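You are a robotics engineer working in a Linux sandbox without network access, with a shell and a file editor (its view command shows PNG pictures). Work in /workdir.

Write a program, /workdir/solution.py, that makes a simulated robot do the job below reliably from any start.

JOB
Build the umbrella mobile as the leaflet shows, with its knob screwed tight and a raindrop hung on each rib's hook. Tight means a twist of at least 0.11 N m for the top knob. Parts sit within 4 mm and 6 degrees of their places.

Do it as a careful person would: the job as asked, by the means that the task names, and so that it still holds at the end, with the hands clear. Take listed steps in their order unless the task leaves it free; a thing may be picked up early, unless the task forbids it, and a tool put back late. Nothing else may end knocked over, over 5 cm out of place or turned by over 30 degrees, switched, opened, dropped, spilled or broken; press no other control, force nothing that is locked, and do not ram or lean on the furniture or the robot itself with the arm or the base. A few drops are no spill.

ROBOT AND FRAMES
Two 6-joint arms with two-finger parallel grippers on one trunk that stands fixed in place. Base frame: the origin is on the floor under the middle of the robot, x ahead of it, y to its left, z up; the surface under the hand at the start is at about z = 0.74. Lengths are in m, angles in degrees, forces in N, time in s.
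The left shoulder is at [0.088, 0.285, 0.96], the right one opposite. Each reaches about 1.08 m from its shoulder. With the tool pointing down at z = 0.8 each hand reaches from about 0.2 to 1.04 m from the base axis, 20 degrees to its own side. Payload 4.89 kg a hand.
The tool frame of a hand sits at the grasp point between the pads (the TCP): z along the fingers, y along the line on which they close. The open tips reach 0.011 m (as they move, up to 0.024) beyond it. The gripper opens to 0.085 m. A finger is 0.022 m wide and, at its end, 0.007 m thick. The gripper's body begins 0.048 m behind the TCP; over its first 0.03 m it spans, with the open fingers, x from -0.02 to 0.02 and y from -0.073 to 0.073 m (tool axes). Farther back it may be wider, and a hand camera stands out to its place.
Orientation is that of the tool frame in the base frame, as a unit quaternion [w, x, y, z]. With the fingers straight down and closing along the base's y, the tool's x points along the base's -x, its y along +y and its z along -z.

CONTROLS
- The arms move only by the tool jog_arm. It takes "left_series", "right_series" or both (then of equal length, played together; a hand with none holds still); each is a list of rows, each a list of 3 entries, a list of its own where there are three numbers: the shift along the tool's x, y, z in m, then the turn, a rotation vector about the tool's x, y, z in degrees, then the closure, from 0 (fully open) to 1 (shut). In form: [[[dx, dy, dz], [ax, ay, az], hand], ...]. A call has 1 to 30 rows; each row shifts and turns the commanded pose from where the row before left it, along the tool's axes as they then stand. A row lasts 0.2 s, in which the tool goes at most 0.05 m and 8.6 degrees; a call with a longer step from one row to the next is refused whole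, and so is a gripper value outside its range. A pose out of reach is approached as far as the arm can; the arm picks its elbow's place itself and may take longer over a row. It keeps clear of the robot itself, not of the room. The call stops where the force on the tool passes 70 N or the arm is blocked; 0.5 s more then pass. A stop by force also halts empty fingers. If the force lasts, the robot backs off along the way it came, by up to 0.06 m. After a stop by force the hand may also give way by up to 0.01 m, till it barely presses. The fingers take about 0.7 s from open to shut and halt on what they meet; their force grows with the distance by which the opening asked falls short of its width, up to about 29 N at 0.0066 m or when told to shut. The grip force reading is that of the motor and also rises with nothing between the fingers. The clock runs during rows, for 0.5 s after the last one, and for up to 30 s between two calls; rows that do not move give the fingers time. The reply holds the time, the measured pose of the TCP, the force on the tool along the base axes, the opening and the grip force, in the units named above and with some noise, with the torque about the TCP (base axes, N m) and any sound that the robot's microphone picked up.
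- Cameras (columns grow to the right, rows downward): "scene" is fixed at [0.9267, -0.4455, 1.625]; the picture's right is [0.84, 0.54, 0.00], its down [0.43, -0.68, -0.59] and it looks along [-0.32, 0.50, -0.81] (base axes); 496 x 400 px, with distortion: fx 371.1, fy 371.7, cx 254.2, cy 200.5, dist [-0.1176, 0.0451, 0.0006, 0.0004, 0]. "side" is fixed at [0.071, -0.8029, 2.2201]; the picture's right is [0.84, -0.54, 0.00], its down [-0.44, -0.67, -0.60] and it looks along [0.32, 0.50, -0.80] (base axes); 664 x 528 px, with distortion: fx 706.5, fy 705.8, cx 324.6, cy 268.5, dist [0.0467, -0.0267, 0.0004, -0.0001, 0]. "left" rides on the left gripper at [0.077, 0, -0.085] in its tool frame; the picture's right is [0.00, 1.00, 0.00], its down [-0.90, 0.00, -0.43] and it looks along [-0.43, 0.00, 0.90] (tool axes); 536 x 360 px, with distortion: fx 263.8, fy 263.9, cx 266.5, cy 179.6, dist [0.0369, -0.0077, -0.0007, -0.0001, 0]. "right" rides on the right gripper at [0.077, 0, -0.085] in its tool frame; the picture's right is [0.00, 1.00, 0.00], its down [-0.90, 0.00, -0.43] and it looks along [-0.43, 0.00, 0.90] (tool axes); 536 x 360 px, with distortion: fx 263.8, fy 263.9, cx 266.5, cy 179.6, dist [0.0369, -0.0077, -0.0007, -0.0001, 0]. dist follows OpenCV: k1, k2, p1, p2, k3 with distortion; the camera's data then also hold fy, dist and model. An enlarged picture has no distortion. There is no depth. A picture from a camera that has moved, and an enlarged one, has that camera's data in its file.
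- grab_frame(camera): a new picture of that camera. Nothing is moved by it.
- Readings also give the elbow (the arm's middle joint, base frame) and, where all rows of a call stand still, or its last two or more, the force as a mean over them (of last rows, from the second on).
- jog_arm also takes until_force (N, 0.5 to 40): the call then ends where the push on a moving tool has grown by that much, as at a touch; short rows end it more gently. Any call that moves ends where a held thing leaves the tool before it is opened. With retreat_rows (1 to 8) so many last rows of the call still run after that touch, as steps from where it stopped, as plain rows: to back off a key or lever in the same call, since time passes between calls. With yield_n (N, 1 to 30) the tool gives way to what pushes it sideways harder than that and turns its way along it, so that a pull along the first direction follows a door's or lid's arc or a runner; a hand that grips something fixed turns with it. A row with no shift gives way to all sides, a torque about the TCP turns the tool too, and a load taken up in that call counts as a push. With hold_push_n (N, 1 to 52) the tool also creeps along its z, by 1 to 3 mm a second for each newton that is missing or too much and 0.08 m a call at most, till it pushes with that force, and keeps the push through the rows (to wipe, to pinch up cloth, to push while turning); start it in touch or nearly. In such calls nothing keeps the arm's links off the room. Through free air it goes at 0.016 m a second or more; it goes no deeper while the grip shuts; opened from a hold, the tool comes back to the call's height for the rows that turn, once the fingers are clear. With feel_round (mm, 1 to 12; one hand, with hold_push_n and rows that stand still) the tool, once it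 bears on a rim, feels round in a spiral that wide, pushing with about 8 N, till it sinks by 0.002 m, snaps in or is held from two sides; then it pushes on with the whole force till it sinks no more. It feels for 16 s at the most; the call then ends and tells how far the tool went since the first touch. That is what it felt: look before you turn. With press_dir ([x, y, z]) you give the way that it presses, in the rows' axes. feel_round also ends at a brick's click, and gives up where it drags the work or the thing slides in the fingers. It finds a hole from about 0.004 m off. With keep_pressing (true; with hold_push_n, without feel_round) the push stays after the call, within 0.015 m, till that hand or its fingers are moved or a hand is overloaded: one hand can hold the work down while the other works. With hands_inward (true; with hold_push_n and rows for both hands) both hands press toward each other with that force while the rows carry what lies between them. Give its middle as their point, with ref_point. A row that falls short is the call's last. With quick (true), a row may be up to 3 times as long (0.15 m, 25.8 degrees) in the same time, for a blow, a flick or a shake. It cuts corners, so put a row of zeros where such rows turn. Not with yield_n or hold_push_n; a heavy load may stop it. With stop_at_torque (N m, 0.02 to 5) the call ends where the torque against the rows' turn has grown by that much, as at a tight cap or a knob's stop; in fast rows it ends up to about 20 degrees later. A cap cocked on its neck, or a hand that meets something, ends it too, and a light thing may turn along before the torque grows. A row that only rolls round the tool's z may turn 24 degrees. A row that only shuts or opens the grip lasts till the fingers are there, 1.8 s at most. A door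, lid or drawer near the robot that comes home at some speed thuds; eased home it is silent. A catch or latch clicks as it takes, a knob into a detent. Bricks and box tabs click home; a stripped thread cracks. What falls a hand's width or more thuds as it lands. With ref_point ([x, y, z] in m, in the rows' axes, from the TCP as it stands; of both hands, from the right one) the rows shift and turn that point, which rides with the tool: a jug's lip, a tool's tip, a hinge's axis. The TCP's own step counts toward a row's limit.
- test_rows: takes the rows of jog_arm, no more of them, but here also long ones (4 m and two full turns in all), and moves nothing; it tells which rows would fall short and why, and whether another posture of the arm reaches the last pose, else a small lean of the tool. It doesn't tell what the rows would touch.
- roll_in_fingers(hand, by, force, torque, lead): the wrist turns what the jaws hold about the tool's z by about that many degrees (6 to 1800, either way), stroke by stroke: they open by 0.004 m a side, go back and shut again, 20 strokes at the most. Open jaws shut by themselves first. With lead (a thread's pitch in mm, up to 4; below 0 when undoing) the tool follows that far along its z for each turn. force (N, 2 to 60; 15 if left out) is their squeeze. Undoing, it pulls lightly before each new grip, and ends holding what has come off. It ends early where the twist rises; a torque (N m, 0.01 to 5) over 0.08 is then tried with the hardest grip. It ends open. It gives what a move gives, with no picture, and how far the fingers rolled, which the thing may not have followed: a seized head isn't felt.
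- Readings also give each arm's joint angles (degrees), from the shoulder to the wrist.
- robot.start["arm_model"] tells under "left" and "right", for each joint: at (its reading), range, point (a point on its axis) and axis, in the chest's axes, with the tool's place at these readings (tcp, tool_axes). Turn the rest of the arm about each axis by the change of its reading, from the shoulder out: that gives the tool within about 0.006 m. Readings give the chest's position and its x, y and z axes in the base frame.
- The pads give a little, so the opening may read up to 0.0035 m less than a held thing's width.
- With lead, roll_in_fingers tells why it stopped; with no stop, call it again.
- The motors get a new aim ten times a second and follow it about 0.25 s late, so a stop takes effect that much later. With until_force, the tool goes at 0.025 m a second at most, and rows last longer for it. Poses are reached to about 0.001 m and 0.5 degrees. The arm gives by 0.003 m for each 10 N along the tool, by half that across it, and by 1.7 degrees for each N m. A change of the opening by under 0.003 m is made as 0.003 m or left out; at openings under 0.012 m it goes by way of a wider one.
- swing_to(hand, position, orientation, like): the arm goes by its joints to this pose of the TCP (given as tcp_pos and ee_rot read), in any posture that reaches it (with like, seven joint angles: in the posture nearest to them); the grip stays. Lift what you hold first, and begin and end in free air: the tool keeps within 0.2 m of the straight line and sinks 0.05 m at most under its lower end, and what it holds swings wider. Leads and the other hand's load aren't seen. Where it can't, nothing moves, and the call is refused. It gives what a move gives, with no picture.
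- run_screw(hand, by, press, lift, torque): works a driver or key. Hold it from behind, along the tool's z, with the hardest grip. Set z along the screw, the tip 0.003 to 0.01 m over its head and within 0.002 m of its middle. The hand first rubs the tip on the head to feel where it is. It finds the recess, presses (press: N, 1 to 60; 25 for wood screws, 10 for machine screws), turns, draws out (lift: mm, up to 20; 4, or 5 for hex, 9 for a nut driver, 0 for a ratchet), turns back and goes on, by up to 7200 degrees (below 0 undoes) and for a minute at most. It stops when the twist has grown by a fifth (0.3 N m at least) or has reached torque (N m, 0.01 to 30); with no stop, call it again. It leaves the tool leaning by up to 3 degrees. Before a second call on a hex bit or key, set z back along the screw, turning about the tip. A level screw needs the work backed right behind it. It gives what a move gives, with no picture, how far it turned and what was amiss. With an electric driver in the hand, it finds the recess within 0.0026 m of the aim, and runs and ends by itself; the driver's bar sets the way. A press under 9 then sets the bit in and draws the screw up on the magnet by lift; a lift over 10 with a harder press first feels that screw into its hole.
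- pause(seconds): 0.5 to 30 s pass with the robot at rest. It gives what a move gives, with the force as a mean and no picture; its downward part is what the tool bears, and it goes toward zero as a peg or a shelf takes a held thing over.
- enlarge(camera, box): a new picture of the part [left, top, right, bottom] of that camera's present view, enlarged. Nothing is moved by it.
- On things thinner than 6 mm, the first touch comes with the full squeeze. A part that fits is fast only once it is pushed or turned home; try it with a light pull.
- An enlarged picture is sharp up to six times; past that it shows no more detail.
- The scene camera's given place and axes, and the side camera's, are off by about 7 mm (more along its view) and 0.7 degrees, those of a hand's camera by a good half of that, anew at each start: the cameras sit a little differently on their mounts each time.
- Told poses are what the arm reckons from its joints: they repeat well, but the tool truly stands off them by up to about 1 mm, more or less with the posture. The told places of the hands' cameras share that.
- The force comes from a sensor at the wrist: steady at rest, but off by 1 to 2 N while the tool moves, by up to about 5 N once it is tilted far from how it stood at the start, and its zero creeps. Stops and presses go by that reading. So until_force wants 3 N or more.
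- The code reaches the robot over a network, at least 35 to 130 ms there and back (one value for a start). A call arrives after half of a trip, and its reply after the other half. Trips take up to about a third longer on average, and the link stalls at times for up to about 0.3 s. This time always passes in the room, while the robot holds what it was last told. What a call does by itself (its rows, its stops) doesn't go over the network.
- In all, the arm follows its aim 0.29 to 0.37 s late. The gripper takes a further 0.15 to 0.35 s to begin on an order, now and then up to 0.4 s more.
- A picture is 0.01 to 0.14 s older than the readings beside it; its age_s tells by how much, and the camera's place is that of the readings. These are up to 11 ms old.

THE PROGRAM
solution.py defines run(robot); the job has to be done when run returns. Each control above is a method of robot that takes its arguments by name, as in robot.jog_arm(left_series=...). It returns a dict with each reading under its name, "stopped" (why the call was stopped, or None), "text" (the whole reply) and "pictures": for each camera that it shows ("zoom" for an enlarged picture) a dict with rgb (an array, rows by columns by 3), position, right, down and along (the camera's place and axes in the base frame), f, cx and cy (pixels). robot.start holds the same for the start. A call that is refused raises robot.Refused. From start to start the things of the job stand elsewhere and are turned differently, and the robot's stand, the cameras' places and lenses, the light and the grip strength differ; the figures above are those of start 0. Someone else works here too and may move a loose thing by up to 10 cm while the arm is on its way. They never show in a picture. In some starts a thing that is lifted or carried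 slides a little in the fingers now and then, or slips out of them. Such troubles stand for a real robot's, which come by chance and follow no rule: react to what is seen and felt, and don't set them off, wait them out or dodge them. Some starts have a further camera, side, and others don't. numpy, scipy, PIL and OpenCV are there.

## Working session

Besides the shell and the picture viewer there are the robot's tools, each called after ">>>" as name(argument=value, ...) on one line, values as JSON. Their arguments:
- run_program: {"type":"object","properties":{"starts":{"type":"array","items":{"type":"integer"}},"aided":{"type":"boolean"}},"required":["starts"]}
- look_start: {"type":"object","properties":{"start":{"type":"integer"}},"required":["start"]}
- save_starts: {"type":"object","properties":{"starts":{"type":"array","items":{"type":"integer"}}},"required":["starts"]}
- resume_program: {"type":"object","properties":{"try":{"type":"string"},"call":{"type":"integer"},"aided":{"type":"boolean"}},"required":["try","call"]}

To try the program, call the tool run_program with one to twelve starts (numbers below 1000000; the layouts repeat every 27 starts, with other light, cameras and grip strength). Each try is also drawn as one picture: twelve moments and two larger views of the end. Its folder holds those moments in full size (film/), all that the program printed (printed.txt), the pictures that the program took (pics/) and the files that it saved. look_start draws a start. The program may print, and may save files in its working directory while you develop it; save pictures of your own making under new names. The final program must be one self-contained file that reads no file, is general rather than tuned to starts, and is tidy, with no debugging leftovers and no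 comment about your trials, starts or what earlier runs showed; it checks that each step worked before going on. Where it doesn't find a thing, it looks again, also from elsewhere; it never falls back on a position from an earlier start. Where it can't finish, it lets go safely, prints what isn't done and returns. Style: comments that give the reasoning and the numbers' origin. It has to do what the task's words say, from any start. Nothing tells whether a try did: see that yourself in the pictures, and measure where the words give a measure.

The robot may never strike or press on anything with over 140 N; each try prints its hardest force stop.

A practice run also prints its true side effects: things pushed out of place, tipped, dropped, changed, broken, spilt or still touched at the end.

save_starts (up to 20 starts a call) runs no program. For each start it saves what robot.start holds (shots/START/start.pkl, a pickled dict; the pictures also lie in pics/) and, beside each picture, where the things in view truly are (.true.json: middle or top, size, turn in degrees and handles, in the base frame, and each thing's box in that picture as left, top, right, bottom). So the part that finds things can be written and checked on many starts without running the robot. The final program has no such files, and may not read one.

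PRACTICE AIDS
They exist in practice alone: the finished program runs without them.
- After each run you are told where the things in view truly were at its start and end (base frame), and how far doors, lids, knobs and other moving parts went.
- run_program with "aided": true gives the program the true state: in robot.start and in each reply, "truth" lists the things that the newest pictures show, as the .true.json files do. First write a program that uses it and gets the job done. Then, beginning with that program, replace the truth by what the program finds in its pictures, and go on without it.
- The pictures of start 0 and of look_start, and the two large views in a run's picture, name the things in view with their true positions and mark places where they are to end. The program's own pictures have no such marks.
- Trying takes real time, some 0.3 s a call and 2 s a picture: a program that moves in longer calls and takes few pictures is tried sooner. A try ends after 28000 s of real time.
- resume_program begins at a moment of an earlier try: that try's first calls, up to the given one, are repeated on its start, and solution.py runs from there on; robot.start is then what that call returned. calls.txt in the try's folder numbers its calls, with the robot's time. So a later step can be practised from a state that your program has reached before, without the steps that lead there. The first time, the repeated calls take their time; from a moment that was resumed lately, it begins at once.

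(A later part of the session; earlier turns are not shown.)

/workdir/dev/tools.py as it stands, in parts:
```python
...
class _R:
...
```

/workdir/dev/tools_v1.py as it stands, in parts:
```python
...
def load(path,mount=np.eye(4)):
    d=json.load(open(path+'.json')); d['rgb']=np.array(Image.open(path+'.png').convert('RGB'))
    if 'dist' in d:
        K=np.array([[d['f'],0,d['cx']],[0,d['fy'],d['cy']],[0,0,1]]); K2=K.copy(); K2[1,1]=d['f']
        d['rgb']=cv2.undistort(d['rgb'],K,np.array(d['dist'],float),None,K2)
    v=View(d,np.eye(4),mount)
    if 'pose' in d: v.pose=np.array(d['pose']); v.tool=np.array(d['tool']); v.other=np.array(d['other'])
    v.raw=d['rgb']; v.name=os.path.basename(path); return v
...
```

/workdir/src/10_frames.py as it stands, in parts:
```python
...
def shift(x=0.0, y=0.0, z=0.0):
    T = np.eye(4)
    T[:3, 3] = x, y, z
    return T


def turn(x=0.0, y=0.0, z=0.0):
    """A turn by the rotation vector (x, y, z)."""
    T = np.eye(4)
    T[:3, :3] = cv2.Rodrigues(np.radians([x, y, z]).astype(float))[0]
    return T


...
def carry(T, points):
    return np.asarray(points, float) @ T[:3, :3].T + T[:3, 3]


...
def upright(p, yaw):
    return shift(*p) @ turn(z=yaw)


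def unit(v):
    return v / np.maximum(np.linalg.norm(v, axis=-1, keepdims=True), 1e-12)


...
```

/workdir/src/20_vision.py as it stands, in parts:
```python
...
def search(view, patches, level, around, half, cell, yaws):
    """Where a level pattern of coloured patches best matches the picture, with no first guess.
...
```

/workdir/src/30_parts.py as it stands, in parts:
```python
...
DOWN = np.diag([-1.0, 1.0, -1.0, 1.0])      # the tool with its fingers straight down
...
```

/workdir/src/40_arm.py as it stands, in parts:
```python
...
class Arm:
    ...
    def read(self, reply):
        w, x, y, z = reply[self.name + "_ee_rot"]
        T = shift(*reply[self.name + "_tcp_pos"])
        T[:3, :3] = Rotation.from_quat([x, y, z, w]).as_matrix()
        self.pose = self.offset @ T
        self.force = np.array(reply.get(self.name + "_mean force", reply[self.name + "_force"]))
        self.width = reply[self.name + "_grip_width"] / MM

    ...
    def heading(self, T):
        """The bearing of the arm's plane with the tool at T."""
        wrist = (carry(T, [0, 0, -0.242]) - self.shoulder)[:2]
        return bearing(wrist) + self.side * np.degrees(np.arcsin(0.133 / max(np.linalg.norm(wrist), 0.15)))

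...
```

>>> run_program(starts=[81,82,84,86,88,90])

```text
start 81: the program ran to its end; ended at 3812 s after 1541 calls; force stops 0; side effects: none; picture: runs/021_start81/film.png
truly, at the start (base frame, m): puddle base middle [0.659, 0.022, 0.758], turned -18.0 degrees; plywood duck middle [0.6, -0.352, 0.772], turned -54.0 degrees; plywood duck middle [0.637, -0.326, 0.772], turned -54.0 degrees; plywood splash middle [0.674, -0.299, 0.772], turned -54.0 degrees; plywood splash middle [0.712, -0.272, 0.772], turned -54.0 degrees; mobile mast middle [0.653, -0.149, 0.849], turned -54.0 degrees; slotted hub middle [0.541, -0.246, 0.772], turned -54.0 degrees; umbrella rib middle [0.634, 0.234, 0.782], turned -92.0 degrees; hanging raindrop middle [0.639, 0.349, 0.781], turned -92.0 degrees; umbrella rib middle [0.67, 0.233, 0.782], turned -92.0 degrees; hanging raindrop middle [0.675, 0.348, 0.781], turned -92.0 degrees; umbrella rib middle [0.706, 0.231, 0.782], turned -92.0 degrees; hanging raindrop middle [0.711, 0.346, 0.781], turned -92.0 degrees; umbrella rib middle [0.742, 0.23, 0.782], turned -92.0 degrees; hanging raindrop middle [0.747, 0.345, 0.781], turned -92.0 degrees; umbrella rib middle [0.778, 0.228, 0.782], turned -92.0 degrees
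truly, at the end (base frame, m): puddle base middle [0.659, 0.022, 0.758], turned -18.0 degrees; plywood duck middle [0.683, -0.033, 0.774], turned -18.0 degrees; plywood duck middle [0.594, -0.004, 0.774], turned -18.0 degrees; plywood splash middle [0.711, 0.037, 0.774], turned -18.0 degrees; plywood splash middle [0.612, 0.069, 0.774], turned 162.0 degrees; mobile mast middle [0.651, 0.02, 0.853], turned -78.0 degrees; slotted hub middle [0.651, 0.02, 0.89], turned -18.0 degrees; umbrella rib middle [0.711, 0.001, 0.903], turned -18.0 degrees; hanging raindrop middle [0.639, 0.35, 0.781], turned -92.0 degrees; umbrella rib middle [0.592, 0.04, 0.903], turned 162.0 degrees; hanging raindrop middle [0.675, 0.348, 0.781], turned -92.0 degrees; umbrella rib middle [0.698, 0.062, 0.903], turned 42.0 degrees; hanging raindrop middle [0.711, 0.347, 0.781], turned -92.0 degrees; umbrella rib middle [0.605, -0.021, 0.903], turned -138.0 degrees; hanging raindrop middle [0.747, 0.345, 0.781], turned -92.0 degrees; umbrella rib middle [0.638, 0.081, 0.903], turned 102.0 degrees
Trouble: the knob has slipped out of the fingers.
Trouble: the knob has slipped out of the fingers.
Trouble: the knob is not to be seen.
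Trouble: the knob is not to be seen.
Trouble: the knob is not to be seen.
Trouble: the knob is not to be seen.
Trouble: the knob is not to be seen.
Trouble: the knob is not to be seen.
Trouble: the knob is not to be seen.
Trouble: the knob is not to be seen.
Trouble: the knob is not to be seen.
Trouble: the knob is not to be seen.
Trouble: the knob is not to be seen.
Trouble: the knob is not to be seen.
Giving up: 12 tries at one step have failed.
Not built in: knob, drop 1, drop 2, drop 3, drop 4, drop 5, drop 6

start 82: the program ran to its end; ended at 4713 s after 1905 calls; force stops 0; side effects: none; picture: runs/021_start82/film.png
truly, at the start (base frame, m): puddle base middle [0.747, -0.039, 0.758], turned 6.0 degrees; plywood duck middle [0.673, -0.347, 0.772], turned -87.0 degrees; plywood duck middle [0.719, -0.345, 0.772], turned -87.0 degrees; plywood splash middle [0.765, -0.342, 0.772], turned -87.0 degrees; plywood splash middle [0.811, -0.339, 0.772], turned -87.0 degrees; mobile mast middle [0.828, -0.204, 0.849], turned -87.0 degrees; slotted hub middle [0.681, -0.226, 0.772], turned -87.0 degrees; umbrella rib middle [0.541, 0.255, 0.782], turned -118.0 degrees; hanging raindrop middle [0.596, 0.356, 0.781], turned -118.0 degrees; umbrella rib middle [0.573, 0.238, 0.782], turned -118.0 degrees; hanging raindrop middle [0.627, 0.339, 0.781], turned -118.0 degrees; umbrella rib middle [0.604, 0.221, 0.782], turned -118.0 degrees; hanging raindrop middle [0.659, 0.322, 0.781], turned -118.0 degrees; umbrella rib middle [0.636, 0.204, 0.782], turned -118.0 degrees; hanging raindrop middle [0.691, 0.305, 0.781], turned -118.0 degrees; umbrella rib middle [0.668, 0.186, 0.782], turned -118.0 degrees
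truly, at the end (base frame, m): puddle base middle [0.666, -0.021, 0.758], turned 7.0 degrees; plywood duck middle [0.711, -0.062, 0.774], turned 6.0 degrees; plywood duck middle [0.618, -0.073, 0.774], turned 6.0 degrees; plywood splash middle [0.708, 0.014, 0.774], turned 6.0 degrees; plywood splash middle [0.604, 0.002, 0.774], turned -173.0 degrees; mobile mast middle [0.66, -0.026, 0.853], turned -53.0 degrees; slotted hub middle [0.66, -0.026, 0.89], turned -53.0 degrees; umbrella rib middle [0.598, -0.034, 0.903], turned -173.0 degrees; hanging raindrop middle [0.597, 0.356, 0.781], turned -118.0 degrees; umbrella rib middle [0.635, -0.083, 0.903], turned -113.0 degrees; hanging raindrop middle [0.629, 0.339, 0.781], turned -118.0 degrees; umbrella rib middle [0.685, 0.031, 0.903], turned 67.0 degrees; hanging raindrop middle [0.661, 0.322, 0.781], turned -118.0 degrees; umbrella rib middle [0.623, 0.024, 0.903], turned 127.0 degrees; hanging raindrop middle [0.692, 0.304, 0.781], turned -118.0 degrees; umbrella rib middle [0.722, -0.019, 0.903], turned 7.0 degrees
Trouble: the duck 2 did not go home.
Trouble: the mast did not go home.
Trouble: the mast did not go home.
Trouble: the mast has slipped out of the fingers.
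Trouble: the left hand stopped on its way (stopped in row 19 (left hand): the arm was blocked (forearm on something outside); the commanded pose is now the measured one).
Trouble: the fingers missed the rib 1.
Trouble: the left hand stopped on its way (stopped in row 29 (left hand): the arm was blocked (forearm on something outside); the commanded pose is now the measured one).
Trouble: there was no getting hold of the rib 1 where it lay.
Trouble: the fingers missed the rib 1.
Trouble: the knob did not go home.
Trouble: the knob did not go home.
Trouble: the other hand cannot get at the knob.
Trouble: the knob has not come tight (the jaws are shut, and hold nothing).
Trouble: the knob is not to be seen.
Trouble: the knob is not to be seen.
Trouble: the knob is not to be seen.
Trouble: the knob is not to be seen.
Trouble: the knob is not to be seen.
Trouble: the knob is not to be seen.
Trouble: the knob is not to be seen.
Trouble: the knob is not to be seen.
Trouble: the knob is not to be seen.
Trouble: the knob is not to be seen.
Trouble: the knob is not to be seen.
Giving up: 12 tries at one step have failed.
Not built in: knob, drop 1, drop 2, drop 3, drop 4, drop 5, drop 6

start 84: the program ran to its end; ended at 3332 s after 1305 calls; force stops 0; side effects: none; picture: runs/021_start84/film.png
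truly, at the start (base frame, m): puddle base middle [0.454, 0.01, 0.758], turned -28.0 degrees; plywood duck middle [0.485, -0.328, 0.772], turned -100.0 degrees; plywood duck middle [0.53, -0.336, 0.772], turned -100.0 degrees; plywood splash middle [0.575, -0.343, 0.772], turned -100.0 degrees; plywood splash middle [0.621, -0.351, 0.772], turned -100.0 degrees; mobile mast middle [0.667, -0.223, 0.849], turned -100.0 degrees; slotted hub middle [0.519, -0.212, 0.772], turned -100.0 degrees; umbrella rib middle [0.521, 0.233, 0.782], turned -92.0 degrees; hanging raindrop middle [0.524, 0.348, 0.781], turned -92.0 degrees; umbrella rib middle [0.557, 0.232, 0.782], turned -92.0 degrees; hanging raindrop middle [0.56, 0.347, 0.781], turned -92.0 degrees; umbrella rib middle [0.592, 0.231, 0.782], turned -92.0 degrees; hanging raindrop middle [0.596, 0.346, 0.781], turned -92.0 degrees; umbrella rib middle [0.628, 0.23, 0.782], turned -92.0 degrees; hanging raindrop middle [0.632, 0.345, 0.781], turned -92.0 degrees; umbrella rib middle [0.664, 0.228, 0.782], turned -92.0 degrees
truly, at the end (base frame, m): puddle base middle [0.454, 0.01, 0.758], turned -28.0 degrees; plywood duck middle [0.468, -0.049, 0.774], turned -28.0 degrees; plywood duck middle [0.385, -0.006, 0.774], turned -28.0 degrees; plywood splash middle [0.508, 0.016, 0.774], turned 152.0 degrees; plywood splash middle [0.416, 0.064, 0.774], turned 152.0 degrees; mobile mast middle [0.446, 0.008, 0.854], turned -28.0 degrees; slotted hub middle [0.446, 0.007, 0.89], turned -29.0 degrees; umbrella rib middle [0.501, -0.023, 0.904], turned -28.0 degrees; hanging raindrop middle [0.538, -0.042, 0.875], turned 62.0 degrees; umbrella rib middle [0.392, 0.036, 0.905], turned 152.0 degrees; hanging raindrop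 middle [0.569, 0.346, 0.781], turned -93.0 degrees; umbrella rib middle [0.5, 0.039, 0.905], turned 31.0 degrees; hanging raindrop middle [0.581, 0.345, 0.793], turned -92.0 degrees; umbrella rib middle [0.394, -0.025, 0.905], turned -149.0 degrees; hanging raindrop middle [0.356, -0.046, 0.877], turned 122.0 degrees; umbrella rib middle [0.444, 0.069, 0.906], turned 93.0 degrees
ed in row 19 (left hand): the arm was blocked; the commanded pose is now the measured one).
Trouble: the drop 1 has slipped out of the fingers.
Trouble: the left hand stopped on its way (stopped in row 19 (left hand): the arm was blocked (forearm on something outside); the commanded pose is now the measured one).
Trouble: the left hand stopped on its way (stopped in row 9 (left hand): the arm was blocked; the commanded pose is now the measured one).
Trouble: the drop 3 has slipped out of the fingers.
Trouble: the fingers missed the drop 3.
Trouble: the fingers missed the drop 3.
Trouble: the drop 4 has slipped out of the fingers.
Trouble: the fingers missed the drop 5.
Trouble: the fingers missed the drop 5.
Trouble: the left hand stopped on its way (stopped in row 9 (left hand): the arm was blocked; the commanded pose is now the measured one).
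Trouble: the left hand stopped on its way (stopped in row 9 (left hand): the arm was blocked; the commanded pose is now the measured one).
Trouble: the left hand stopped on its way (stopped in row 9 (left hand): the arm was blocked; the commanded pose is now the measured one).
Trouble: the left hand stopped on its way (stopped in row 9 (left hand): the arm was blocked; the commanded pose is now the measured one).
Trouble: the left hand stopped on its way (stopped in row 9 (left hand): the arm was blocked; the commanded pose is now the measured one).
Trouble: the left hand stopped on its way (stopped in row 9 (left hand): the arm was blocked; the commanded pose is now the measured one).
Trouble: the left hand stopped on its way (stopped in row 9 (left hand): the arm was blocked; the commanded pose is now the measured one).
Trouble: the left hand stopped on its way (stopped in row 9 (left hand): the arm was blocked; the commanded pose is now the measured one).
Trouble: the left hand stopped on its way (stopped in row 10 (left hand): the arm was blocked (forearm on something outside); the commanded pose is now the measured one).
Trouble: the left hand stopped on its way (stopped in row 9 (left hand): the arm was blocked; the commanded pose is now the measured one).
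Trouble: the left hand stopped on its way (stopped in row 9 (left hand): the arm was blocked; the commanded pose is now the measured one).
Trouble: the left hand stopped on its way (stopped in row 9 (left hand): the arm was blocked; the commanded pose is now the measured one).
Giving up: 12 tries at one step have failed.
Not built in: drop 2, drop 3, drop 5

start 86: the program ran to its end; ended at 5739 s after 2293 calls; force stops 0; side effects: mob knob on the floor; picture: runs/021_start86/film.png
truly, at the start (base frame, m): puddle base middle [0.566, -0.037, 0.758], turned 10.0 degrees; plywood duck middle [0.676, -0.32, 0.772], turned -108.0 degrees; plywood duck middle [0.72, -0.334, 0.772], turned -108.0 degrees; plywood splash middle [0.764, -0.348, 0.772], turned -108.0 degrees; plywood splash middle [0.808, -0.362, 0.772], turned -108.0 degrees; mobile mast middle [0.871, -0.241, 0.849], turned -108.0 degrees; slotted hub middle [0.726, -0.21, 0.772], turned -108.0 degrees; umbrella rib middle [0.553, 0.224, 0.782], turned -85.0 degrees; hanging raindrop middle [0.543, 0.339, 0.781], turned -85.0 degrees; umbrella rib middle [0.589, 0.227, 0.782], turned -85.0 degrees; hanging raindrop middle [0.579, 0.342, 0.781], turned -85.0 degrees; umbrella rib middle [0.625, 0.231, 0.782], turned -85.0 degrees; hanging raindrop middle [0.615, 0.345, 0.781], turned -85.0 degrees; umbrella rib middle [0.661, 0.234, 0.782], turned -85.0 degrees; hanging raindrop middle [0.651, 0.348, 0.781], turned -85.0 degrees; umbrella rib middle [0.697, 0.237, 0.782], turned -85.0 degrees
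truly, at the end (base frame, m): puddle base middle [0.566, -0.037, 0.758], turned 10.0 degrees; plywood duck middle [0.614, -0.075, 0.774], turned 10.0 degrees; plywood duck middle [0.522, -0.092, 0.774], turned 10.0 degrees; plywood splash middle [0.606, 0.001, 0.774], turned -169.0 degrees; plywood splash middle [0.504, -0.018, 0.774], turned -170.0 degrees; mobile mast middle [0.561, -0.042, 0.853], turned -50.0 degrees; slotted hub middle [0.561, -0.042, 0.89], turned -50.0 degrees; umbrella rib middle [0.622, -0.031, 0.903], turned 10.0 degrees; hanging raindrop middle [0.542, 0.339, 0.781], turned -85.0 degrees; umbrella rib middle [0.5, -0.054, 0.903], turned -170.0 degrees; hanging raindrop middle [0.578, 0.342, 0.781], turned -85.0 degrees; umbrella rib middle [0.582, 0.016, 0.903], turned 70.0 degrees; hanging raindrop middle [0.613, 0.355, 0.78], turned -85.0 degrees; umbrella rib middle [0.54, -0.101, 0.903], turned -110.0 degrees; hanging raindrop middle [0.649, 0.348, 0.781], turned -85.0 degrees; umbrella rib middle [0.521, 0.005, 0.903], turned 130.0 degrees
Trouble: the left hand stopped on its way (stopped in row 12 (left hand): the arm was blocked; the commanded pose is now the measured one).
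Trouble: the left hand stopped on its way (stopped in row 16 (left hand): the arm was blocked (forearm on something outside); the commanded pose is now the measured one).
Trouble: the rib 3 is not to be seen.
Trouble: there was no getting hold of the rib 3 where it lay.
Trouble: the fingers missed the rib 3.
Trouble: the fingers met something on their way to the rib 3.
Trouble: there was no getting hold of the rib 3 where it lay.
Trouble: the fingers met something on their way to the rib 3.
Trouble: the knob is not to be seen.
Trouble: the knob is not to be seen.
Trouble: the knob is not to be seen.
Trouble: the knob is not to be seen.
Trouble: the knob is not to be seen.
Trouble: the knob is not to be seen.
Trouble: the knob is not to be seen.
Trouble: the knob is not to be seen.
Trouble: the knob is not to be seen.
Trouble: the knob is not to be seen.
Trouble: the knob is not to be seen.
Trouble: the knob is not to be seen.
Trouble: the knob is not to be seen.
Trouble: the knob is not to be seen.
Giving up: 12 tries at one step have failed.
Not built in: knob, drop 1, drop 2, drop 3, drop 4, drop 5, drop 6

start 88: the program ran to its end; ended at 5051 s after 2040 calls; force stops 0; side effects: mob knob on the floor; picture: runs/021_start88/film.png
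truly, at the start (base frame, m): puddle base middle [0.735, -0.023, 0.758], turned 178.0 degrees; plywood duck middle [0.634, -0.336, 0.772], turned -76.0 degrees; plywood duck middle [0.678, -0.325, 0.772], turned -76.0 degrees; plywood splash middle [0.723, -0.313, 0.772], turned -76.0 degrees; plywood splash middle [0.768, -0.302, 0.772], turned -76.0 degrees; mobile mast middle [0.759, -0.166, 0.849], turned -76.0 degrees; slotted hub middle [0.618, -0.215, 0.772], turned -76.0 degrees; umbrella rib middle [0.569, 0.276, 0.782], turned -117.0 degrees; hanging raindrop middle [0.621, 0.378, 0.781], turned -117.0 degrees; umbrella rib middle [0.601, 0.259, 0.782], turned -117.0 degrees; hanging raindrop middle [0.653, 0.362, 0.781], turned -117.0 degrees; umbrella rib middle [0.633, 0.243, 0.782], turned -117.0 degrees; hanging raindrop middle [0.685, 0.346, 0.781], turned -117.0 degrees; umbrella rib middle [0.666, 0.227, 0.782], turned -117.0 degrees; hanging raindrop middle [0.717, 0.33, 0.781], turned -117.0 degrees; umbrella rib middle [0.698, 0.211, 0.782], turned -117.0 degrees
truly, at the end (base frame, m): puddle base middle [0.664, -0.015, 0.758], turned 179.0 degrees; plywood duck middle [0.625, 0.032, 0.774], turned 179.0 degrees; plywood duck middle [0.718, 0.029, 0.774], turned 178.0 degrees; plywood splash middle [0.617, -0.044, 0.774], turned -2.0 degrees; plywood splash middle [0.721, -0.047, 0.774], turned 178.0 degrees; mobile mast middle [0.67, -0.011, 0.853], turned -61.0 degrees; slotted hub middle [0.67, -0.011, 0.89], turned -61.0 degrees; umbrella rib middle [0.608, -0.01, 0.903], turned 179.0 degrees; hanging raindrop middle [0.621, 0.378, 0.781], turned -117.0 degrees; umbrella rib middle [0.733, -0.013, 0.903], turned -1.0 degrees; hanging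 raindrop middle [0.653, 0.361, 0.781], turned -117.0 degrees; umbrella rib middle [0.638, -0.065, 0.903], turned -121.0 degrees; hanging raindrop middle [0.686, 0.346, 0.781], turned -117.0 degrees; umbrella rib middle [0.703, 0.042, 0.903], turned 59.0 degrees; hanging raindrop middle [0.718, 0.329, 0.781], turned -117.0 degrees; umbrella rib middle [0.701, -0.066, 0.903], turned -61.0 degrees
Trouble: the rib 3 has slipped out of the fingers.
Trouble: the cap is not to be seen.
Trouble: the knob is not to be seen.
Trouble: the knob is not to be seen.
Trouble: the knob is not to be seen.
Trouble: the left hand stopped on its way (stopped in row 19 (left hand): the arm was blocked; the commanded pose is now the measured one).
Trouble: the left hand stopped on its way (stopped in row 19 (left hand): the arm was blocked; the commanded pose is now the measured one).
Trouble: the knob is not to be seen.
Trouble: the left hand stopped on its way (stopped in row 19 (left hand): the arm was blocked; the commanded pose is now the measured one).
Trouble: the knob is not to be seen.
Trouble: the knob is not to be seen.
Trouble: the knob is not to be seen.
Trouble: the left hand stopped on its way (stopped in row 18 (left hand): the arm was blocked; the commanded pose is now the measured one).
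Trouble: the knob is not to be seen.
Trouble: the left hand stopped on its way (stopped in row 19 (left hand): the arm was blocked; the commanded pose is now the measured one).
Trouble: the knob is not to be seen.
Giving up: 12 tries at one step have failed.
Not built in: knob, drop 1, drop 2, drop 3, drop 4, drop 5, drop 6

start 90: the program ran to its end; ended at 4316 s after 1739 calls; force stops 0; side effects: none; picture: runs/021_start90/film.png
truly, at the start (base frame, m): puddle base middle [0.668, 0.008, 0.758], turned 168.0 degrees; plywood duck middle [0.651, -0.32, 0.772], turned -85.0 degrees; plywood duck middle [0.697, -0.315, 0.772], turned -85.0 degrees; plywood splash middle [0.743, -0.311, 0.772], turned -85.0 degrees; plywood splash middle [0.789, -0.306, 0.772], turned -85.0 degrees; mobile mast middle [0.8, -0.17, 0.849], turned -85.0 degrees; slotted hub middle [0.654, -0.198, 0.772], turned -85.0 degrees; umbrella rib middle [0.528, 0.214, 0.782], turned -71.0 degrees; hanging raindrop middle [0.491, 0.323, 0.781], turned -71.0 degrees; umbrella rib middle [0.562, 0.226, 0.782], turned -71.0 degrees; hanging raindrop middle [0.525, 0.335, 0.781], turned -71.0 degrees; umbrella rib middle [0.596, 0.238, 0.782], turned -71.0 degrees; hanging raindrop middle [0.559, 0.347, 0.781], turned -71.0 degrees; umbrella rib middle [0.63, 0.25, 0.782], turned -71.0 degrees; hanging raindrop middle [0.593, 0.358, 0.781], turned -71.0 degrees; umbrella rib middle [0.664, 0.261, 0.782], turned -71.0 degrees
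truly, at the end (base frame, m): puddle base middle [0.668, 0.008, 0.758], turned 168.0 degrees; plywood duck middle [0.638, 0.062, 0.774], turned 168.0 degrees; plywood duck middle [0.73, 0.042, 0.774], turned 168.0 degrees; plywood splash middle [0.617, -0.011, 0.774], turned 168.0 degrees; plywood splash middle [0.719, -0.033, 0.774], turned 168.0 degrees; mobile mast middle [0.675, 0.011, 0.853], turned -72.0 degrees; slotted hub middle [0.675, 0.011, 0.89], turned -72.0 degrees; umbrella rib middle [0.615, 0.024, 0.903], turned 168.0 degrees; hanging raindrop middle [0.489, 0.323, 0.781], turned -71.0 degrees; umbrella rib middle [0.737, -0.002, 0.903], turned -12.0 degrees; hanging raindrop middle [0.523, 0.335, 0.781], turned -71.0 degrees; umbrella rib middle [0.634, -0.036, 0.903], turned -132.0 degrees; hanging raindrop middle [0.558, 0.347, 0.781], turned -71.0 degrees; umbrella rib middle [0.717, 0.057, 0.903], turned 48.0 degrees; hanging raindrop middle [0.592, 0.358, 0.781], turned -71.0 degrees; umbrella rib middle [0.695, -0.048, 0.903], turned -72.0 degrees
Trouble: the duck 1 has slipped out of the fingers.
Trouble: the splash 1 has slipped out of the fingers.
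Trouble: the other hand missed the knob.
Trouble: the other hand cannot get at the knob.
Trouble: the knob has slipped out of the fingers.
Trouble: the other hand missed the knob.
Trouble: the knob has slipped out of the fingers.
Trouble: the knob is not to be seen.
Trouble: the left hand stopped on its way (stopped in row 16 (left hand): the arm was blocked (forearm on something outside); the commanded pose is now the measured one).
Trouble: the left hand stopped on its way (stopped in row 17 (left hand): the arm was blocked (forearm on something outside); the commanded pose is now the measured one).
Trouble: the left hand stopped on its way (stopped in row 16 (left hand): the arm was blocked (forearm on something outside); the commanded pose is now the measured one).
Trouble: the left hand stopped on its way (stopped in row 16 (left hand): the arm was blocked (forearm on something outside); the commanded pose is now the measured one).
Trouble: the left hand stopped on its way (stopped in row 16 (left hand): the arm was blocked (forearm on something outside); the commanded pose is now the measured one).
Trouble: the left hand stopped on its way (stopped in row 16 (left hand): the arm was blocked (forearm on something outside); the commanded pose is now the measured one).
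Trouble: the left hand stopped on its way (stopped in row 16 (left hand): the arm was blocked (forearm on something outside); the commanded pose is now the measured one).
Trouble: the left hand stopped on its way (stopped in row 16 (left hand): the arm was blocked (forearm on something outside); the commanded pose is now the measured one).
Giving up: 12 tries at one step have failed.
Not built in: knob, drop 1, drop 2, drop 3, drop 4, drop 5, drop 6
```

```bash
cd /workdir; cat > /tmp/b.py <<'E'
import re,glob
for d in sorted(glob.glob('/workdir/runs/021_start*')):
    seen=0
    for blk in re.split(r'(?m)^(?=c\d+ )',open(d+'/replies.txt').read()):
        if 'was blocked' in blk and seen<5:
            seen+=1
            g=lambda k: re.search('left_'+k+r': (.*)',blk)[1].replace(' ','')
            print(d[-2:],blk.split()[0],g('tcp_pos'),g('ee_rot'),g('joint angles'),g('elbow'),g('force'),'forearm' in blk)
E
python3 /tmp/b.py; python3 - <<'E'
import pickle
d=pickle.load(open('/workdir/shots/0/start.pkl','rb'))
for k,v in d['arm_model']['left'].items(): print(k,v)
E
```

```text
82 c310 [0.6546,0.3984,1.0832] [0.02,0.849,0.519,-0.093] [-13.2,17.0,0.0,77.3,84.8,84.5,-130.8] [0.182,0.442,1.3669] [-0.7,0.9,-0.5] True
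82 c638 [0.8077,0.3361,1.0769] [-0.056,0.467,0.851,-0.235] [-9.4,55.4,0.0,15.6,48.4,73.0,-70.3] [0.4061,0.4701,1.2009] [-1.1,0.6,-1.1] True
84 c609 [0.659,0.4078,1.0828] [0.024,0.862,0.498,-0.092] [-14.1,17.5,0.0,76.6,84.7,84.4,-134.5] [0.1861,0.4441,1.3649] [0.8,0.9,0.2] True
84 c886 [0.6412,0.4347,1.0831] [0.105,0.105,0.989,-0.016] [-17.6,4.5,0.0,97.6,112.5,83.5,-29.2] [0.094,0.4232,1.384] [-0.2,1.6,0.1] True
84 c895 [0.5946,0.4401,1.0816] [0.082,0.104,0.991,-0.015] [-19.3,-0.6,0.0,102.2,109.4,84.5,-30.9] [0.0578,0.412,1.3851] [-0.7,1.5,-0.4] True
84 c1205 [0.6014,0.4398,1.0829] [0.086,0.112,0.99,-0.012] [-18.9,0.2,0.0,101.4,109.7,84.5,-31.5] [0.063,0.4138,1.3851] [-1.3,1.2,-0.5] True
84 c1214 [0.5994,0.4396,1.0826] [0.083,0.11,0.99,-0.015] [-19.1,-0.1,0.0,101.5,109.4,84.4,-31.4] [0.0622,0.4128,1.3849] [-0.9,1.5,-0.4] True
86 c308 [0.6142,0.3867,1.0741] [0.087,0.741,-0.659,0.091] [-17.0,6.4,0.0,93.7,97.0,75.9,79.4] [0.1071,0.4269,1.3819] [-0.3,0.3,-0.4] True
86 c330 [0.5755,0.3975,1.0773] [-0.04,-0.549,0.828,-0.109] [-19.1,0.0,0.0,100.3,99.0,76.7,47.9] [0.062,0.4128,1.3851] [-0.7,0.1,0.5] True
88 c1178 [0.8552,0.3892,1.0851] [0.05,0.855,0.508,-0.092] [-10.3,52.5,0.0,20.2,64.7,81.0,-129.4] [0.393,0.473,1.2191] [0.2,0.0,0.1] True
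88 c1234 [0.8427,0.3898,1.0854] [0.051,0.841,0.531,-0.09] [-10.5,47.7,0.0,29.2,69.4,80.8,-126.5] [0.3701,0.4712,1.2459] [0.2,0.4,-0.2] True
88 c1396 [0.8548,0.3891,1.0858] [0.05,0.855,0.508,-0.092] [-10.3,52.1,0.0,20.8,65.1,80.9,-129.4] [0.3909,0.4731,1.2209] [0.3,-0.4,0.3] True
88 c1771 [0.8318,0.3905,1.0832] [0.046,0.825,0.555,-0.092] [-10.7,45.1,0.0,34.1,71.5,81.0,-123.5] [0.3571,0.4691,1.26] [0.2,-0.1,0.0] True
88 c1934 [0.8555,0.3891,1.0851] [0.051,0.857,0.504,-0.091] [-10.3,52.6,0.0,20.0,64.6,80.9,-130.0] [0.393,0.4731,1.2181] [0.0,-0.4,0.3] True
90 c1062 [0.6858,0.442,1.0844] [0.106,-0.012,0.994,-0.003] [-15.8,10.5,0.0,90.9,113.1,86.4,-14.1] [0.1362,0.4338,1.3779] [0.9,-1.5,-2.3] True
90 c1159 [0.6885,0.4426,1.0838] [0.107,-0.008,0.994,-0.002] [-15.7,10.8,0.0,90.6,113.2,86.6,-14.5] [0.1392,0.435,1.3769] [0.8,-1.1,-2.1] True
90 c1256 [0.6851,0.4316,1.0836] [0.106,-0.008,0.994,-0.002] [-14.7,10.3,0.0,91.2,113.3,86.8,-13.4] [0.1351,0.433,1.378] [0.8,-0.6,-2.5] True
90 c1352 [0.6868,0.442,1.0838] [0.105,-0.004,0.995,-0.003] [-15.8,10.7,0.0,90.6,112.8,86.5,-15.0] [0.138,0.4351,1.3779] [1.0,-0.8,-1.6] True
90 c1450 [0.6855,0.4429,1.0832] [0.106,-0.002,0.994,-0.002] [-15.8,10.5,0.0,91.0,113.2,86.6,-15.1] [0.1371,0.4341,1.378] [1.3,-0.5,-1.4] True
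at [-11.52, 0.87, 0.0, 102.47, 103.35, 89.98, -11.52]
range [[-170.0, 170.0], [-95.0, 112.0], [0.0, 0.0], [2.0, 164.0], [-66.0, 273.0], [-170.0, 170.0], [-175.0, 175.0]]
point [[0.06, 0.42, 0.0], [0.0876, 0.2848, 0.0], [0.0876, 0.2848, 0.0], [0.0677, 0.4144, 0.425], [0.4415, 0.4906, 0.3345], [0.4668, 0.3662, 0.3345], [0.5648, 0.3861, 0.2345]]
axis [[0.0, 0.0, -1.0], [-0.1998, 0.9798, 0.0], [0.0, 0.0, 0.0], [-0.1998, 0.9798, 0.0], [0.1998, -0.9798, 0.0], [0.9798, 0.1998, 0.0002], [-0.0003, 0.0002, 1.0]]
slides [False, False, False, False, False, False, False]
tcp [0.5649, 0.3861, 0.0925]
tool_axes [[-1.0, -0.0001, -0.0003], [-0.0001, 1.0, -0.0002], [0.0003, -0.0002, -1.0]]
```

View /workdir/runs/021_start84/film.png

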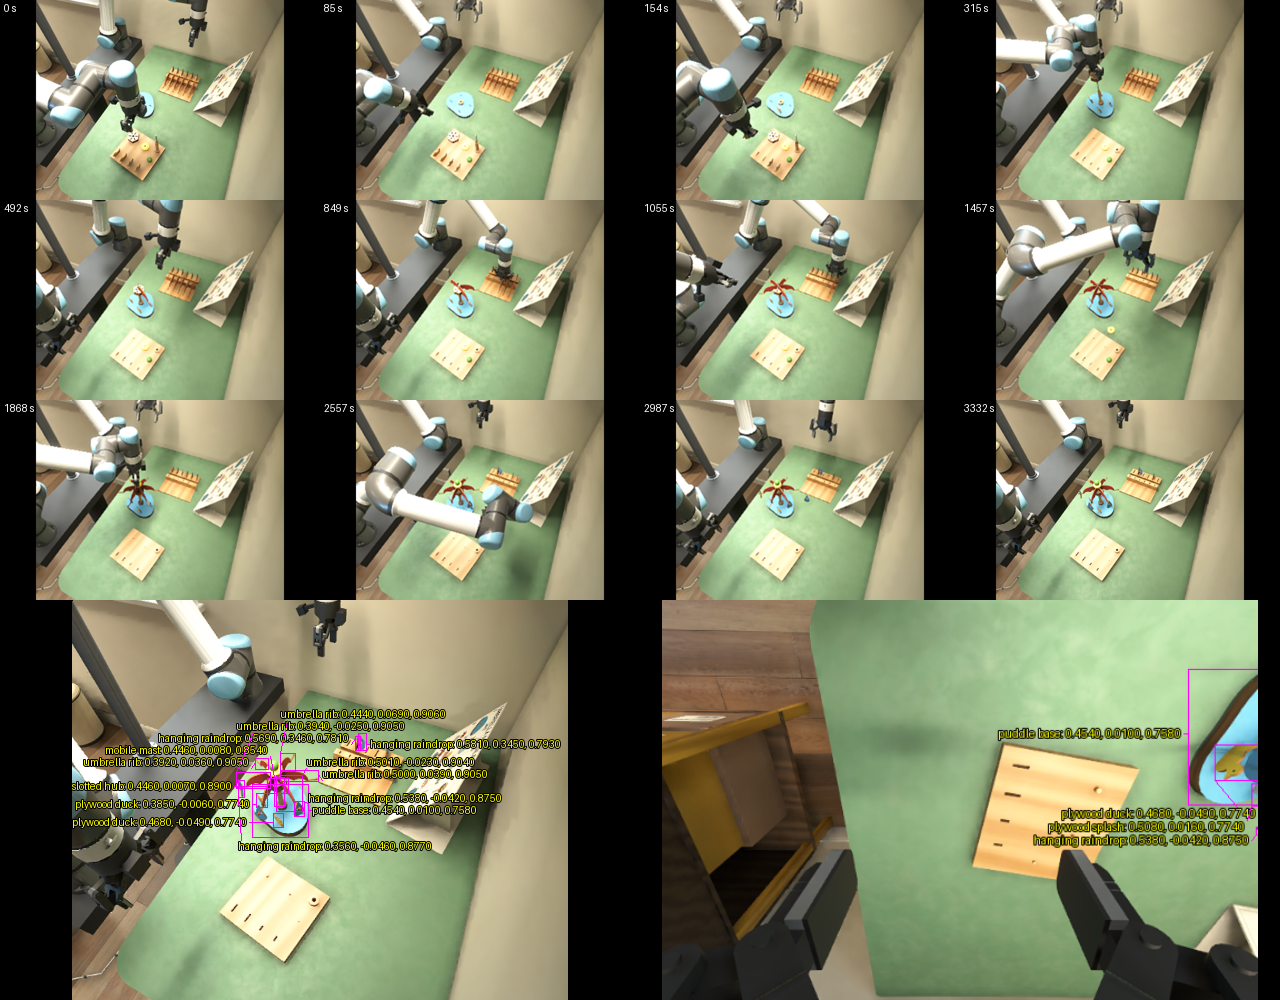

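```bash
cd /workdir && cat > /tmp/b.py <<'E'
exec(open('/workdir/dev/tools.py').read())
import re
arm=Arm(_R(),'left')
def fore(T):
    ahead = turn(z=arm.heading(T))[:3, :3]
    wrist = carry(T, [0, 0, -0.242])
    p=wrist - 0.1 * unit(np.cross(T[:3, 2], ahead[:, 1]))
    return p+0.126*ahead[:,1], wrist
def pose(blk):
    g=lambda k: np.array(eval(re.search('left_'+k+r': (.*)',blk)[1]))
    w,x,y,z=g('ee_rot'); T=shift(*g('tcp_pos')); T[:3,:3]=Rotation.from_quat([x,y,z,w]).as_matrix(); return T
for d in sorted(glob.glob('/workdir/runs/02[01]_start*'))+sorted(glob.glob('/workdir/runs/01[89]_start*')):
    B=[];F=[]
    for blk in re.split(r'(?m)^(?=c\d+ )',open(d+'/replies.txt').read()):
        if 'left_tcp_pos' not in blk: continue
        f,w=fore(pose(blk))
        (B if 'was blocked' in blk else F).append(f)
    F=np.array(F); k=F[:,1].argmax()
    print(d[-11:],int(d.split('start')[1])%27,'free max',F[k]*1000,'blocked',np.round(np.array(B)[:6,1]*1000) if B else '')
print(fore(upright([0.42,0.42,1.075],0)@DOWN), fore(upright([0.565,0.386,1.05],0)@DOWN))
E
python3 /tmp/b.py
```

```text
020_start59 5 free max [ 280.02  500.07 1316.23] blocked 
020_start61 7 free max [ 281.37  500.96 1316.87] blocked 
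020_start63 9 free max [ 600.96  530.9  1302.17] blocked 
020_start65 11 free max [ 282.55  501.05 1316.2 ] blocked 
021_start81 0 free max [ 519.65  533.61 1313.81] blocked 
021_start82 1 free max [ 648.03  539.55 1333.9 ] blocked [530. 530.]
021_start84 3 free max [ 420.61  537.96 1306.69] blocked [538. 538. 538. 538. 538. 538.]
021_start86 5 free max [ 698.4   539.85 1340.16] blocked [539. 539.]
021_start88 7 free max [ 558.97  534.83 1334.73] blocked [539. 540. 539. 539. 539.]
021_start90 9 free max [ 755.1   538.56 1337.6 ] blocked [538. 538. 529. 538. 538. 538.]
018_start28 1 free max [ 507.43  472.58 1317.1 ] blocked 
018_start29 2 free max [ 495.56  474.33 1386.05] blocked 
018_start31 4 free max [ 489.74  463.18 1383.1 ] blocked 
018_start32 5 free max [ 279.72  500.53 1315.99] blocked 
018_start33 6 free max [ 490.76  480.95 1386.64] blocked 
018_start34 7 free max [ 280.13  500.34 1315.51] blocked 
018_start35 8 free max [ 490.31  481.91 1387.49] blocked 
018_start37 10 free max [ 441.56  510.83 1393.85] blocked 
019_start36 9 free max [ 280.79  500.93 1316.13] blocked 
019_start38 11 free max [ 281.77  500.13 1316.31] blocked 
019_start39 12 free max [ 638.13  509.73 1105.38] blocked 
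019_start40 13 free max [ 279.26  499.64 1315.33] blocked 
019_start54 0 free max [ 562.26  502.32 1316.5 ] blocked 
019_start55 1 free max [ 282.13  500.94 1317.13] blocked 
019_start57 3 free max [ 280.68  500.03 1316.6 ] blocked 
019_start58 4 free max [ 664.07  539.06 1318.62] blocked 
(array([0.28, 0.5 , 1.32]), array([0.42, 0.42, 1.32])) (array([0.44, 0.49, 1.29]), array([0.56, 0.39, 1.29]))
```

```bash
cd /workdir && for s in 81 82 84 86 88 90; do echo "=== $s"; grep -v "guess" runs/021_start$s/log.txt | awk '/checkpoint knob/,/checkpoint drop/' | grep -v "follow\| pad \| find \| None$\|np.float\|HEARD\|STOPPED" | cut -c1-150 | awk '/not to be seen/{n++} n<1' | grep -v "felt.*(" | head -34; done
```

```text
=== 81
c554 p132 t1307 == checkpoint knob stored
c561 p133 t1321 gripped knob 25.2 25.5 [ 0.26 -0.62  1.59]
c562 p133 t1323 lifted 1.02
c566 p133 t1330 CHAOS knob [ 685.57 -161.69 1074.59]
c566 p133 t1330 TROUBLE the knob has been dropped on purpose
c581 p139 t1367 locate knob [ 0.69 -0.16  0.77] 0.346 [ 776.64 -104.23  745.64  -46.73   73.15  136.46]
c587 p142 t1384 closer knob [ 0.77 -0.09  0.75] 0.416 [785.29 -91.64 750.73  15.58 -81.31   0.96]
c593 p145 t1398 locate knob [ 0.89 -0.16  0.77] 0.512 [770.13 -85.18 759.74 107.3   65.42 -15.41]
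c599 p148 t1414 closer knob [ 0.77 -0.09  0.75] 0.556 [785.11 -90.32 752.74  -1.42 -92.01  27.18]
c599 p148 t1414 gather knob 35 2.11 26.7 [ 15.65  -9.04  11.6  -23.28 -86.89 -23.65] False
c604 p148 t1434 reached True -2.15 [0.6 0.3 1.7]
c606 p148 t1437 gripped knob 26.4 26.7 [ 0.76 -0.11  0.65]
c607 p148 t1439 lifted 1.22
c612 p150 t1450 inspect knob [ 0.48  0.64  0.86 -3.57 -2.13  0.76] [0.44 0.48]
c612 p150 t1450 pass knob 79 1.69 26.7 [   2.      3.46   38.72   76.75 -132.93   19.98] -72.4 7.36
c620 p150 t1475 gripped knob 24.4 26.7 [0.01 0.65 1.17]
c625 p150 t1492 TROUBLE the knob has slipped out of the fingers
c639 p156 t1528 locate knob [ 0.64 -0.06  0.77] 0.642 [499.97 -24.27 761.05 132.92   1.96  43.14]
c645 p159 t1546 closer knob [ 0.51 -0.03  0.75] 0.726 [499.64 -23.57 759.45 127.58  -4.79  48.97]
c645 p159 t1546 gather knob 228 2.23 26.8 [  10.66   10.66    1.62   68.69   28.45 -120.04] False
c649 p159 t1565 reached False -2.36 [0.6 0.5 0.5]
c651 p159 t1569 gripped knob 24.9 26.8 [0.86 0.78 0.41]
c652 p159 t1571 lifted 0.55
c657 p161 t1584 inspect knob [-0.59 -0.05  0.54 -4.76  4.62  3.65] [0.26 0.42]
c657 p161 t1584 pass knob 144 1.66 26.7 [ -3.28   5.68  34.21 144.97 -83.7   26.88] 106 -14.9
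c663 p161 t1610 gripped knob 26.1 26.7 [-0.5   0.79 -0.47]
c668 p161 t1628 TROUBLE the knob has slipped out of the fingers
c668 p161 t1628 == checkpoint knob lost
c730 p188 t1800 locate knob [ 0.84 -0.25  0.77] 0.789 [ 945.98 -356.91  743.45  -38.45   -6.8   120.91]
c772 p206 t1912 locate knob [ 0.84 -0.45  0.77] 0.73 [ 943.84 -347.62  744.15   -5.27  -53.29  133.62]
=== 82
c806 p202 t1940 == checkpoint knob stored
c813 p203 t1954 gripped knob 26.7 25.5 [-1.39  0.51  1.57]
c814 p203 t1956 lifted 0.69
c818 p203 t1964 CHAOS knob [ 800.41 -218.63 1074.38]
c818 p203 t1964 TROUBLE the knob has been dropped on purpose
c844 p215 t2032 locate knob [ 0.8  -0.42  0.77] 0.636 [ 900.9  -532.54  741.74    9.39   14.83   84.55]
c850 p218 t2046 closer knob [ 0.9  -0.53  0.75] 0.484 [ 903.21 -528.41  743.19    9.68   12.38  -81.56]
c850 p218 t2046 gather knob 446 0.297 25.5 [ -2.7   -1.56  28.17 -43.57 162.61   4.58] True
c855 p218 t2066 reached False -3.63 [-1.5  0.5  0.9]
c857 p218 t2069 gripped knob 25.3 25.5 [-1.09  0.2   0.97]
c858 p218 t2071 lifted 0.65
c863 p220 t2084 inspect knob [ -0.68   0.11   1.54  -3.95  -3.37 -13.97] [0.33 0.42]
c864 p221 t2084 top [-0.01 -0.    0.82  0.01  0.33  0.07] [0.82]
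c869 p221 t2098 felt knob 6 [0. 0. 0. 0. 0. 0.] True [-1.56  0.22  8.52] [-0.9 -0.1  3. ]
c886 p221 t2122 TROUBLE the knob did not go home
c891 p223 t2130 inspect knob [-0.03 -0.42 -0.25  1.67 11.07 -3.1 ] [0.26 0.44]
c892 p224 t2130 top [-0.01 -0.    0.78 -0.    0.16  0.07] [0.85]
c897 p224 t2145 felt knob 6 [0. 0. 0. 0. 0. 0.] True [-2.96  0.47  6.69] [-1.5 -0.7  3.3]
c948 p224 t2219 TROUBLE the knob did not go home
c953 p226 t2227 inspect knob [ 0.55  0.21 -2.39 -3.28 -8.31 -4.3 ] [0.32 0.39]
c959 p226 t2253 TROUBLE the other hand cannot get at the knob
c959 p226 t2253 == checkpoint knob lost
c973 p232 t2284 locate knob [ 0.52 -0.22  0.77] 0.586 [ 518.36 -223.1   764.11 -159.32  -69.64  -30.75]
c979 p235 t2296 closer knob [ 0.52 -0.22  0.75] 0.587 [ 516.8  -217.31  742.79   27.72  -14.72  126.84]
c979 p235 t2296 gather knob 802 0.434 25.5 [  3.01   0.81  28.17 175.96  23.17 -18.49] True
c984 p235 t2320 reached True -0.477 [-1.4 -0.4  1. ]
c986 p235 t2322 gripped knob 29.3 25.5 [-1.43 -0.32  0.46]
c987 p235 t2324 lifted -0.03
c992 p237 t2337 inspect knob [ 0.5  -1.05  1.62 -5.24 15.29 -7.75] [0.24 0.45]
c993 p238 t2337 top [-0.01 -0.    0.85 -0.02  0.26  0.07] [0.84]
c997 p238 t2350 felt knob 6 [0. 0. 0. 0. 0. 0.] True [-3.16 -0.47  6.19] [-1.8 -0.9  1.7]
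c1003 p240 t2358 top [-0.01 -0.   -0.4   0.21 -0.03  0.15] [0.73 0.48 0.38 0.35]
c1007 p240 t2369 rolled ar: 70 Nstops so far: 2fingers rolled: 0.0strokes: 0stopped: the jaws are shut, and hold nothing 32.5
c1007 p240 t2369 TROUBLE the knob has not come tight (the jaws are shut, and hold nothing)
=== 84
c653 p173 t1524 == checkpoint knob stored
c659 p174 t1538 gripped knob 24.8 25.5 [0.37 0.49 0.35]
c660 p174 t1540 lifted 0.83
c664 p174 t1547 CHAOS knob [ 617.36 -229.37 1074.91]
c664 p174 t1547 TROUBLE the knob has been dropped on purpose
c692 p186 t1621 locate knob [ 0.62 -0.43  0.77] 0.894 [ 535.81 -433.66  737.99    1.49   12.     13.78]
c698 p189 t1636 closer knob [ 0.54 -0.43  0.75] 0.734 [ 538.25 -433.73  738.63    0.92   -0.58   12.26]
c698 p189 t1636 gather knob 1051 0.000975 25.5 [  0.     0.    28.5   46.59 173.87   0.  ] True
c703 p189 t1656 reached True -2.77 [0.1 0.6 0.2]
c705 p189 t1659 gripped knob 26.8 25.5 [ 0.4   0.3  -0.86]
c706 p189 t1661 lifted 0.37
c711 p191 t1673 inspect knob [ 0.5   0.25 -0.16 -6.85 -2.12 -2.85] [0.34 0.47]
c712 p192 t1673 top [ 0.02  0.01  0.07  0.14  0.32 -0.42] [0.34]
c717 p192 t1686 felt knob 6 [0. 0. 0. 0. 0. 0.] True [-0.88 -0.4   5.08] [ 0.5  0.5 -0.4]
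c723 p194 t1694 top [ 0.02  0.01 -0.55  0.34  0.62  0.07] [0.72 0.54 0.43 0.37]
c727 p194 t1768 rolled [1.0, 0.0, 0.0], [0.0, 1.0, 0.0], [0.0, 0.0, 1.0]]stops so far: 1fingers rolled: 1050.0strokes: 7 30.9
c728 p194 t1831 rolled [[1.0, 0.0, 0.0], [0.0, 1.0, 0.0], [0.0, 0.0, 1.0]]stops so far: 1fingers rolled: 900.0strokes: 6 30.1
c729 p194 t1868 rolled far: 1fingers rolled: 250.0strokes: 4stopped: the twist at the wrist rose to the torque asked for 30.5
c731 p196 t1868 top [ 0.02  0.    0.56  0.43  0.14 -3.54] [0.68 0.63 0.6  0.51]
c736 p198 t1873 top [ 0.02 -0.    0.66  0.42  0.02 -0.54] [0.67 0.6  0.59 0.53]
c741 p200 t1878 top [ 0.02 -0.01  0.67  0.46  0.18 -0.19] [0.64 0.61 0.59 0.53]
c744 p201 t1882 confirm knob left [1.33 0.31] [[0.66]] 1
c744 p201 t1882 == checkpoint drop 1 stored
=== 86
c825 p241 t1966 == checkpoint knob stored
c830 p242 t1976 gripped knob 25.2 25.5 [0.87 1.18 1.1 ]
c831 p242 t1978 lifted 0.77
c835 p242 t1985 CHAOS knob [ 802.67 -252.12 1074.12]
c835 p242 t1985 TROUBLE the knob has been dropped on purpose
=== 88
c787 p231 t1840 == checkpoint knob stored
c794 p232 t1853 gripped knob 25.2 25.5 [0.72 1.48 0.46]
c795 p232 t1855 lifted 0.68
c799 p232 t1862 CHAOS knob [ 756.58 -186.14 1074.96]
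c799 p232 t1862 TROUBLE the knob has been dropped on purpose
=== 90
c625 p152 t1444 == checkpoint knob stored
c631 p153 t1456 gripped knob 26.9 25.5 [ 0.33  0.03 -0.45]
c632 p153 t1458 lifted 0.4
c636 p153 t1465 CHAOS knob [ 781.29 -183.57 1075.12]
c636 p153 t1465 TROUBLE the knob has been dropped on purpose
c678 p171 t1573 locate knob [ 0.58 -0.38  0.77] 0.838 [ 454.94 -347.13  756.22   71.68  114.15 -104.46]
c684 p174 t1591 closer knob [ 0.45 -0.36  0.75] 0.771 [ 454.17 -346.58  752.85   92.49    5.98  -39.41]
c684 p174 t1591 gather knob 355 2.23 26.7 [ -9.05  15.68  11.89  90.5  -52.25  90.89] False
c688 p174 t1610 reached False -3.53 [ 0.3  0.4 -1. ]
c690 p174 t1613 gripped knob 24.8 26.7 [-0.12  0.68 -1.06]
c691 p174 t1615 lifted 0.59
c696 p176 t1627 inspect knob [ 1.63 -0.5  -0.59 -4.1  -0.82  0.6 ] [0.35 0.47]
c696 p176 t1627 pass knob 42 1.88 26.7 [ -0.98  -0.56  40.2  173.73  46.55  -0.84] -103 7.63
c702 p176 t1649 gripped knob 19.2 26.7 [1.17 3.01 1.85]
c703 p176 t1650 TROUBLE the other hand missed the knob
c708 p178 t1660 inspect knob [-2.66  0.03 -4.21  2.97 -1.31  0.42] [0.07 0.55]
c714 p178 t1681 TROUBLE the other hand cannot get at the knob
c714 p178 t1681 == checkpoint knob lost
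c728 p184 t1716 locate knob [ 0.49 -0.13  0.77] 0.641 [ 492.91 -125.27  765.7   155.28   65.36  -30.87]
c734 p187 t1732 closer knob [ 0.49 -0.13  0.75] 0.763 [ 502.65 -129.43  753.24   18.21  -88.61  -19.43]
c734 p187 t1732 gather knob 184 2.05 26.7 [ 15.7    9.06  12.02  23.54 -87.86  23.5 ] False
c738 p187 t1750 reached False -3.79 [ 0.   0.  -0.4]
c740 p187 t1754 gripped knob 24.8 26.7 [ 0.29 -0.08 -0.79]
c741 p187 t1756 lifted 1.04
c746 p189 t1766 inspect knob [ 1.2   0.48 -0.99  3.34 -1.81  2.8 ] [0.41 0.53]
c746 p189 t1766 pass knob 34 1.81 26.7 [ -1.42   2.53  39.08 141.29 -81.57  33.85] -72.6 13.5
c753 p189 t1789 gripped knob 24.8 26.7 [1.37 0.94 0.46]
c758 p189 t1804 TROUBLE the knob has slipped out of the fingers
c773 p195 t1841 locate knob [ 0.61 -0.05  0.77] 0.254 [ 708.83 -209.73  764.81  -31.82   54.37  -78.43]
c779 p198 t1855 closer knob [ 0.72 -0.21  0.77] 0.727 [ 720.43 -200.25  773.4    78.02   63.29  -77.75]
c779 p198 t1855 gather knob 248 2.19 26.8 [-18.1    0.    11.94 127.14   0.   127.41] False
c783 p198 t1872 reached False -4.3 [ 0.1  0.7 -0.7]
c785 p198 t1876 gripped knob 25.3 26.8 [ 0.18  0.23 -0.85]
c786 p198 t1878 lifted 0.62
```

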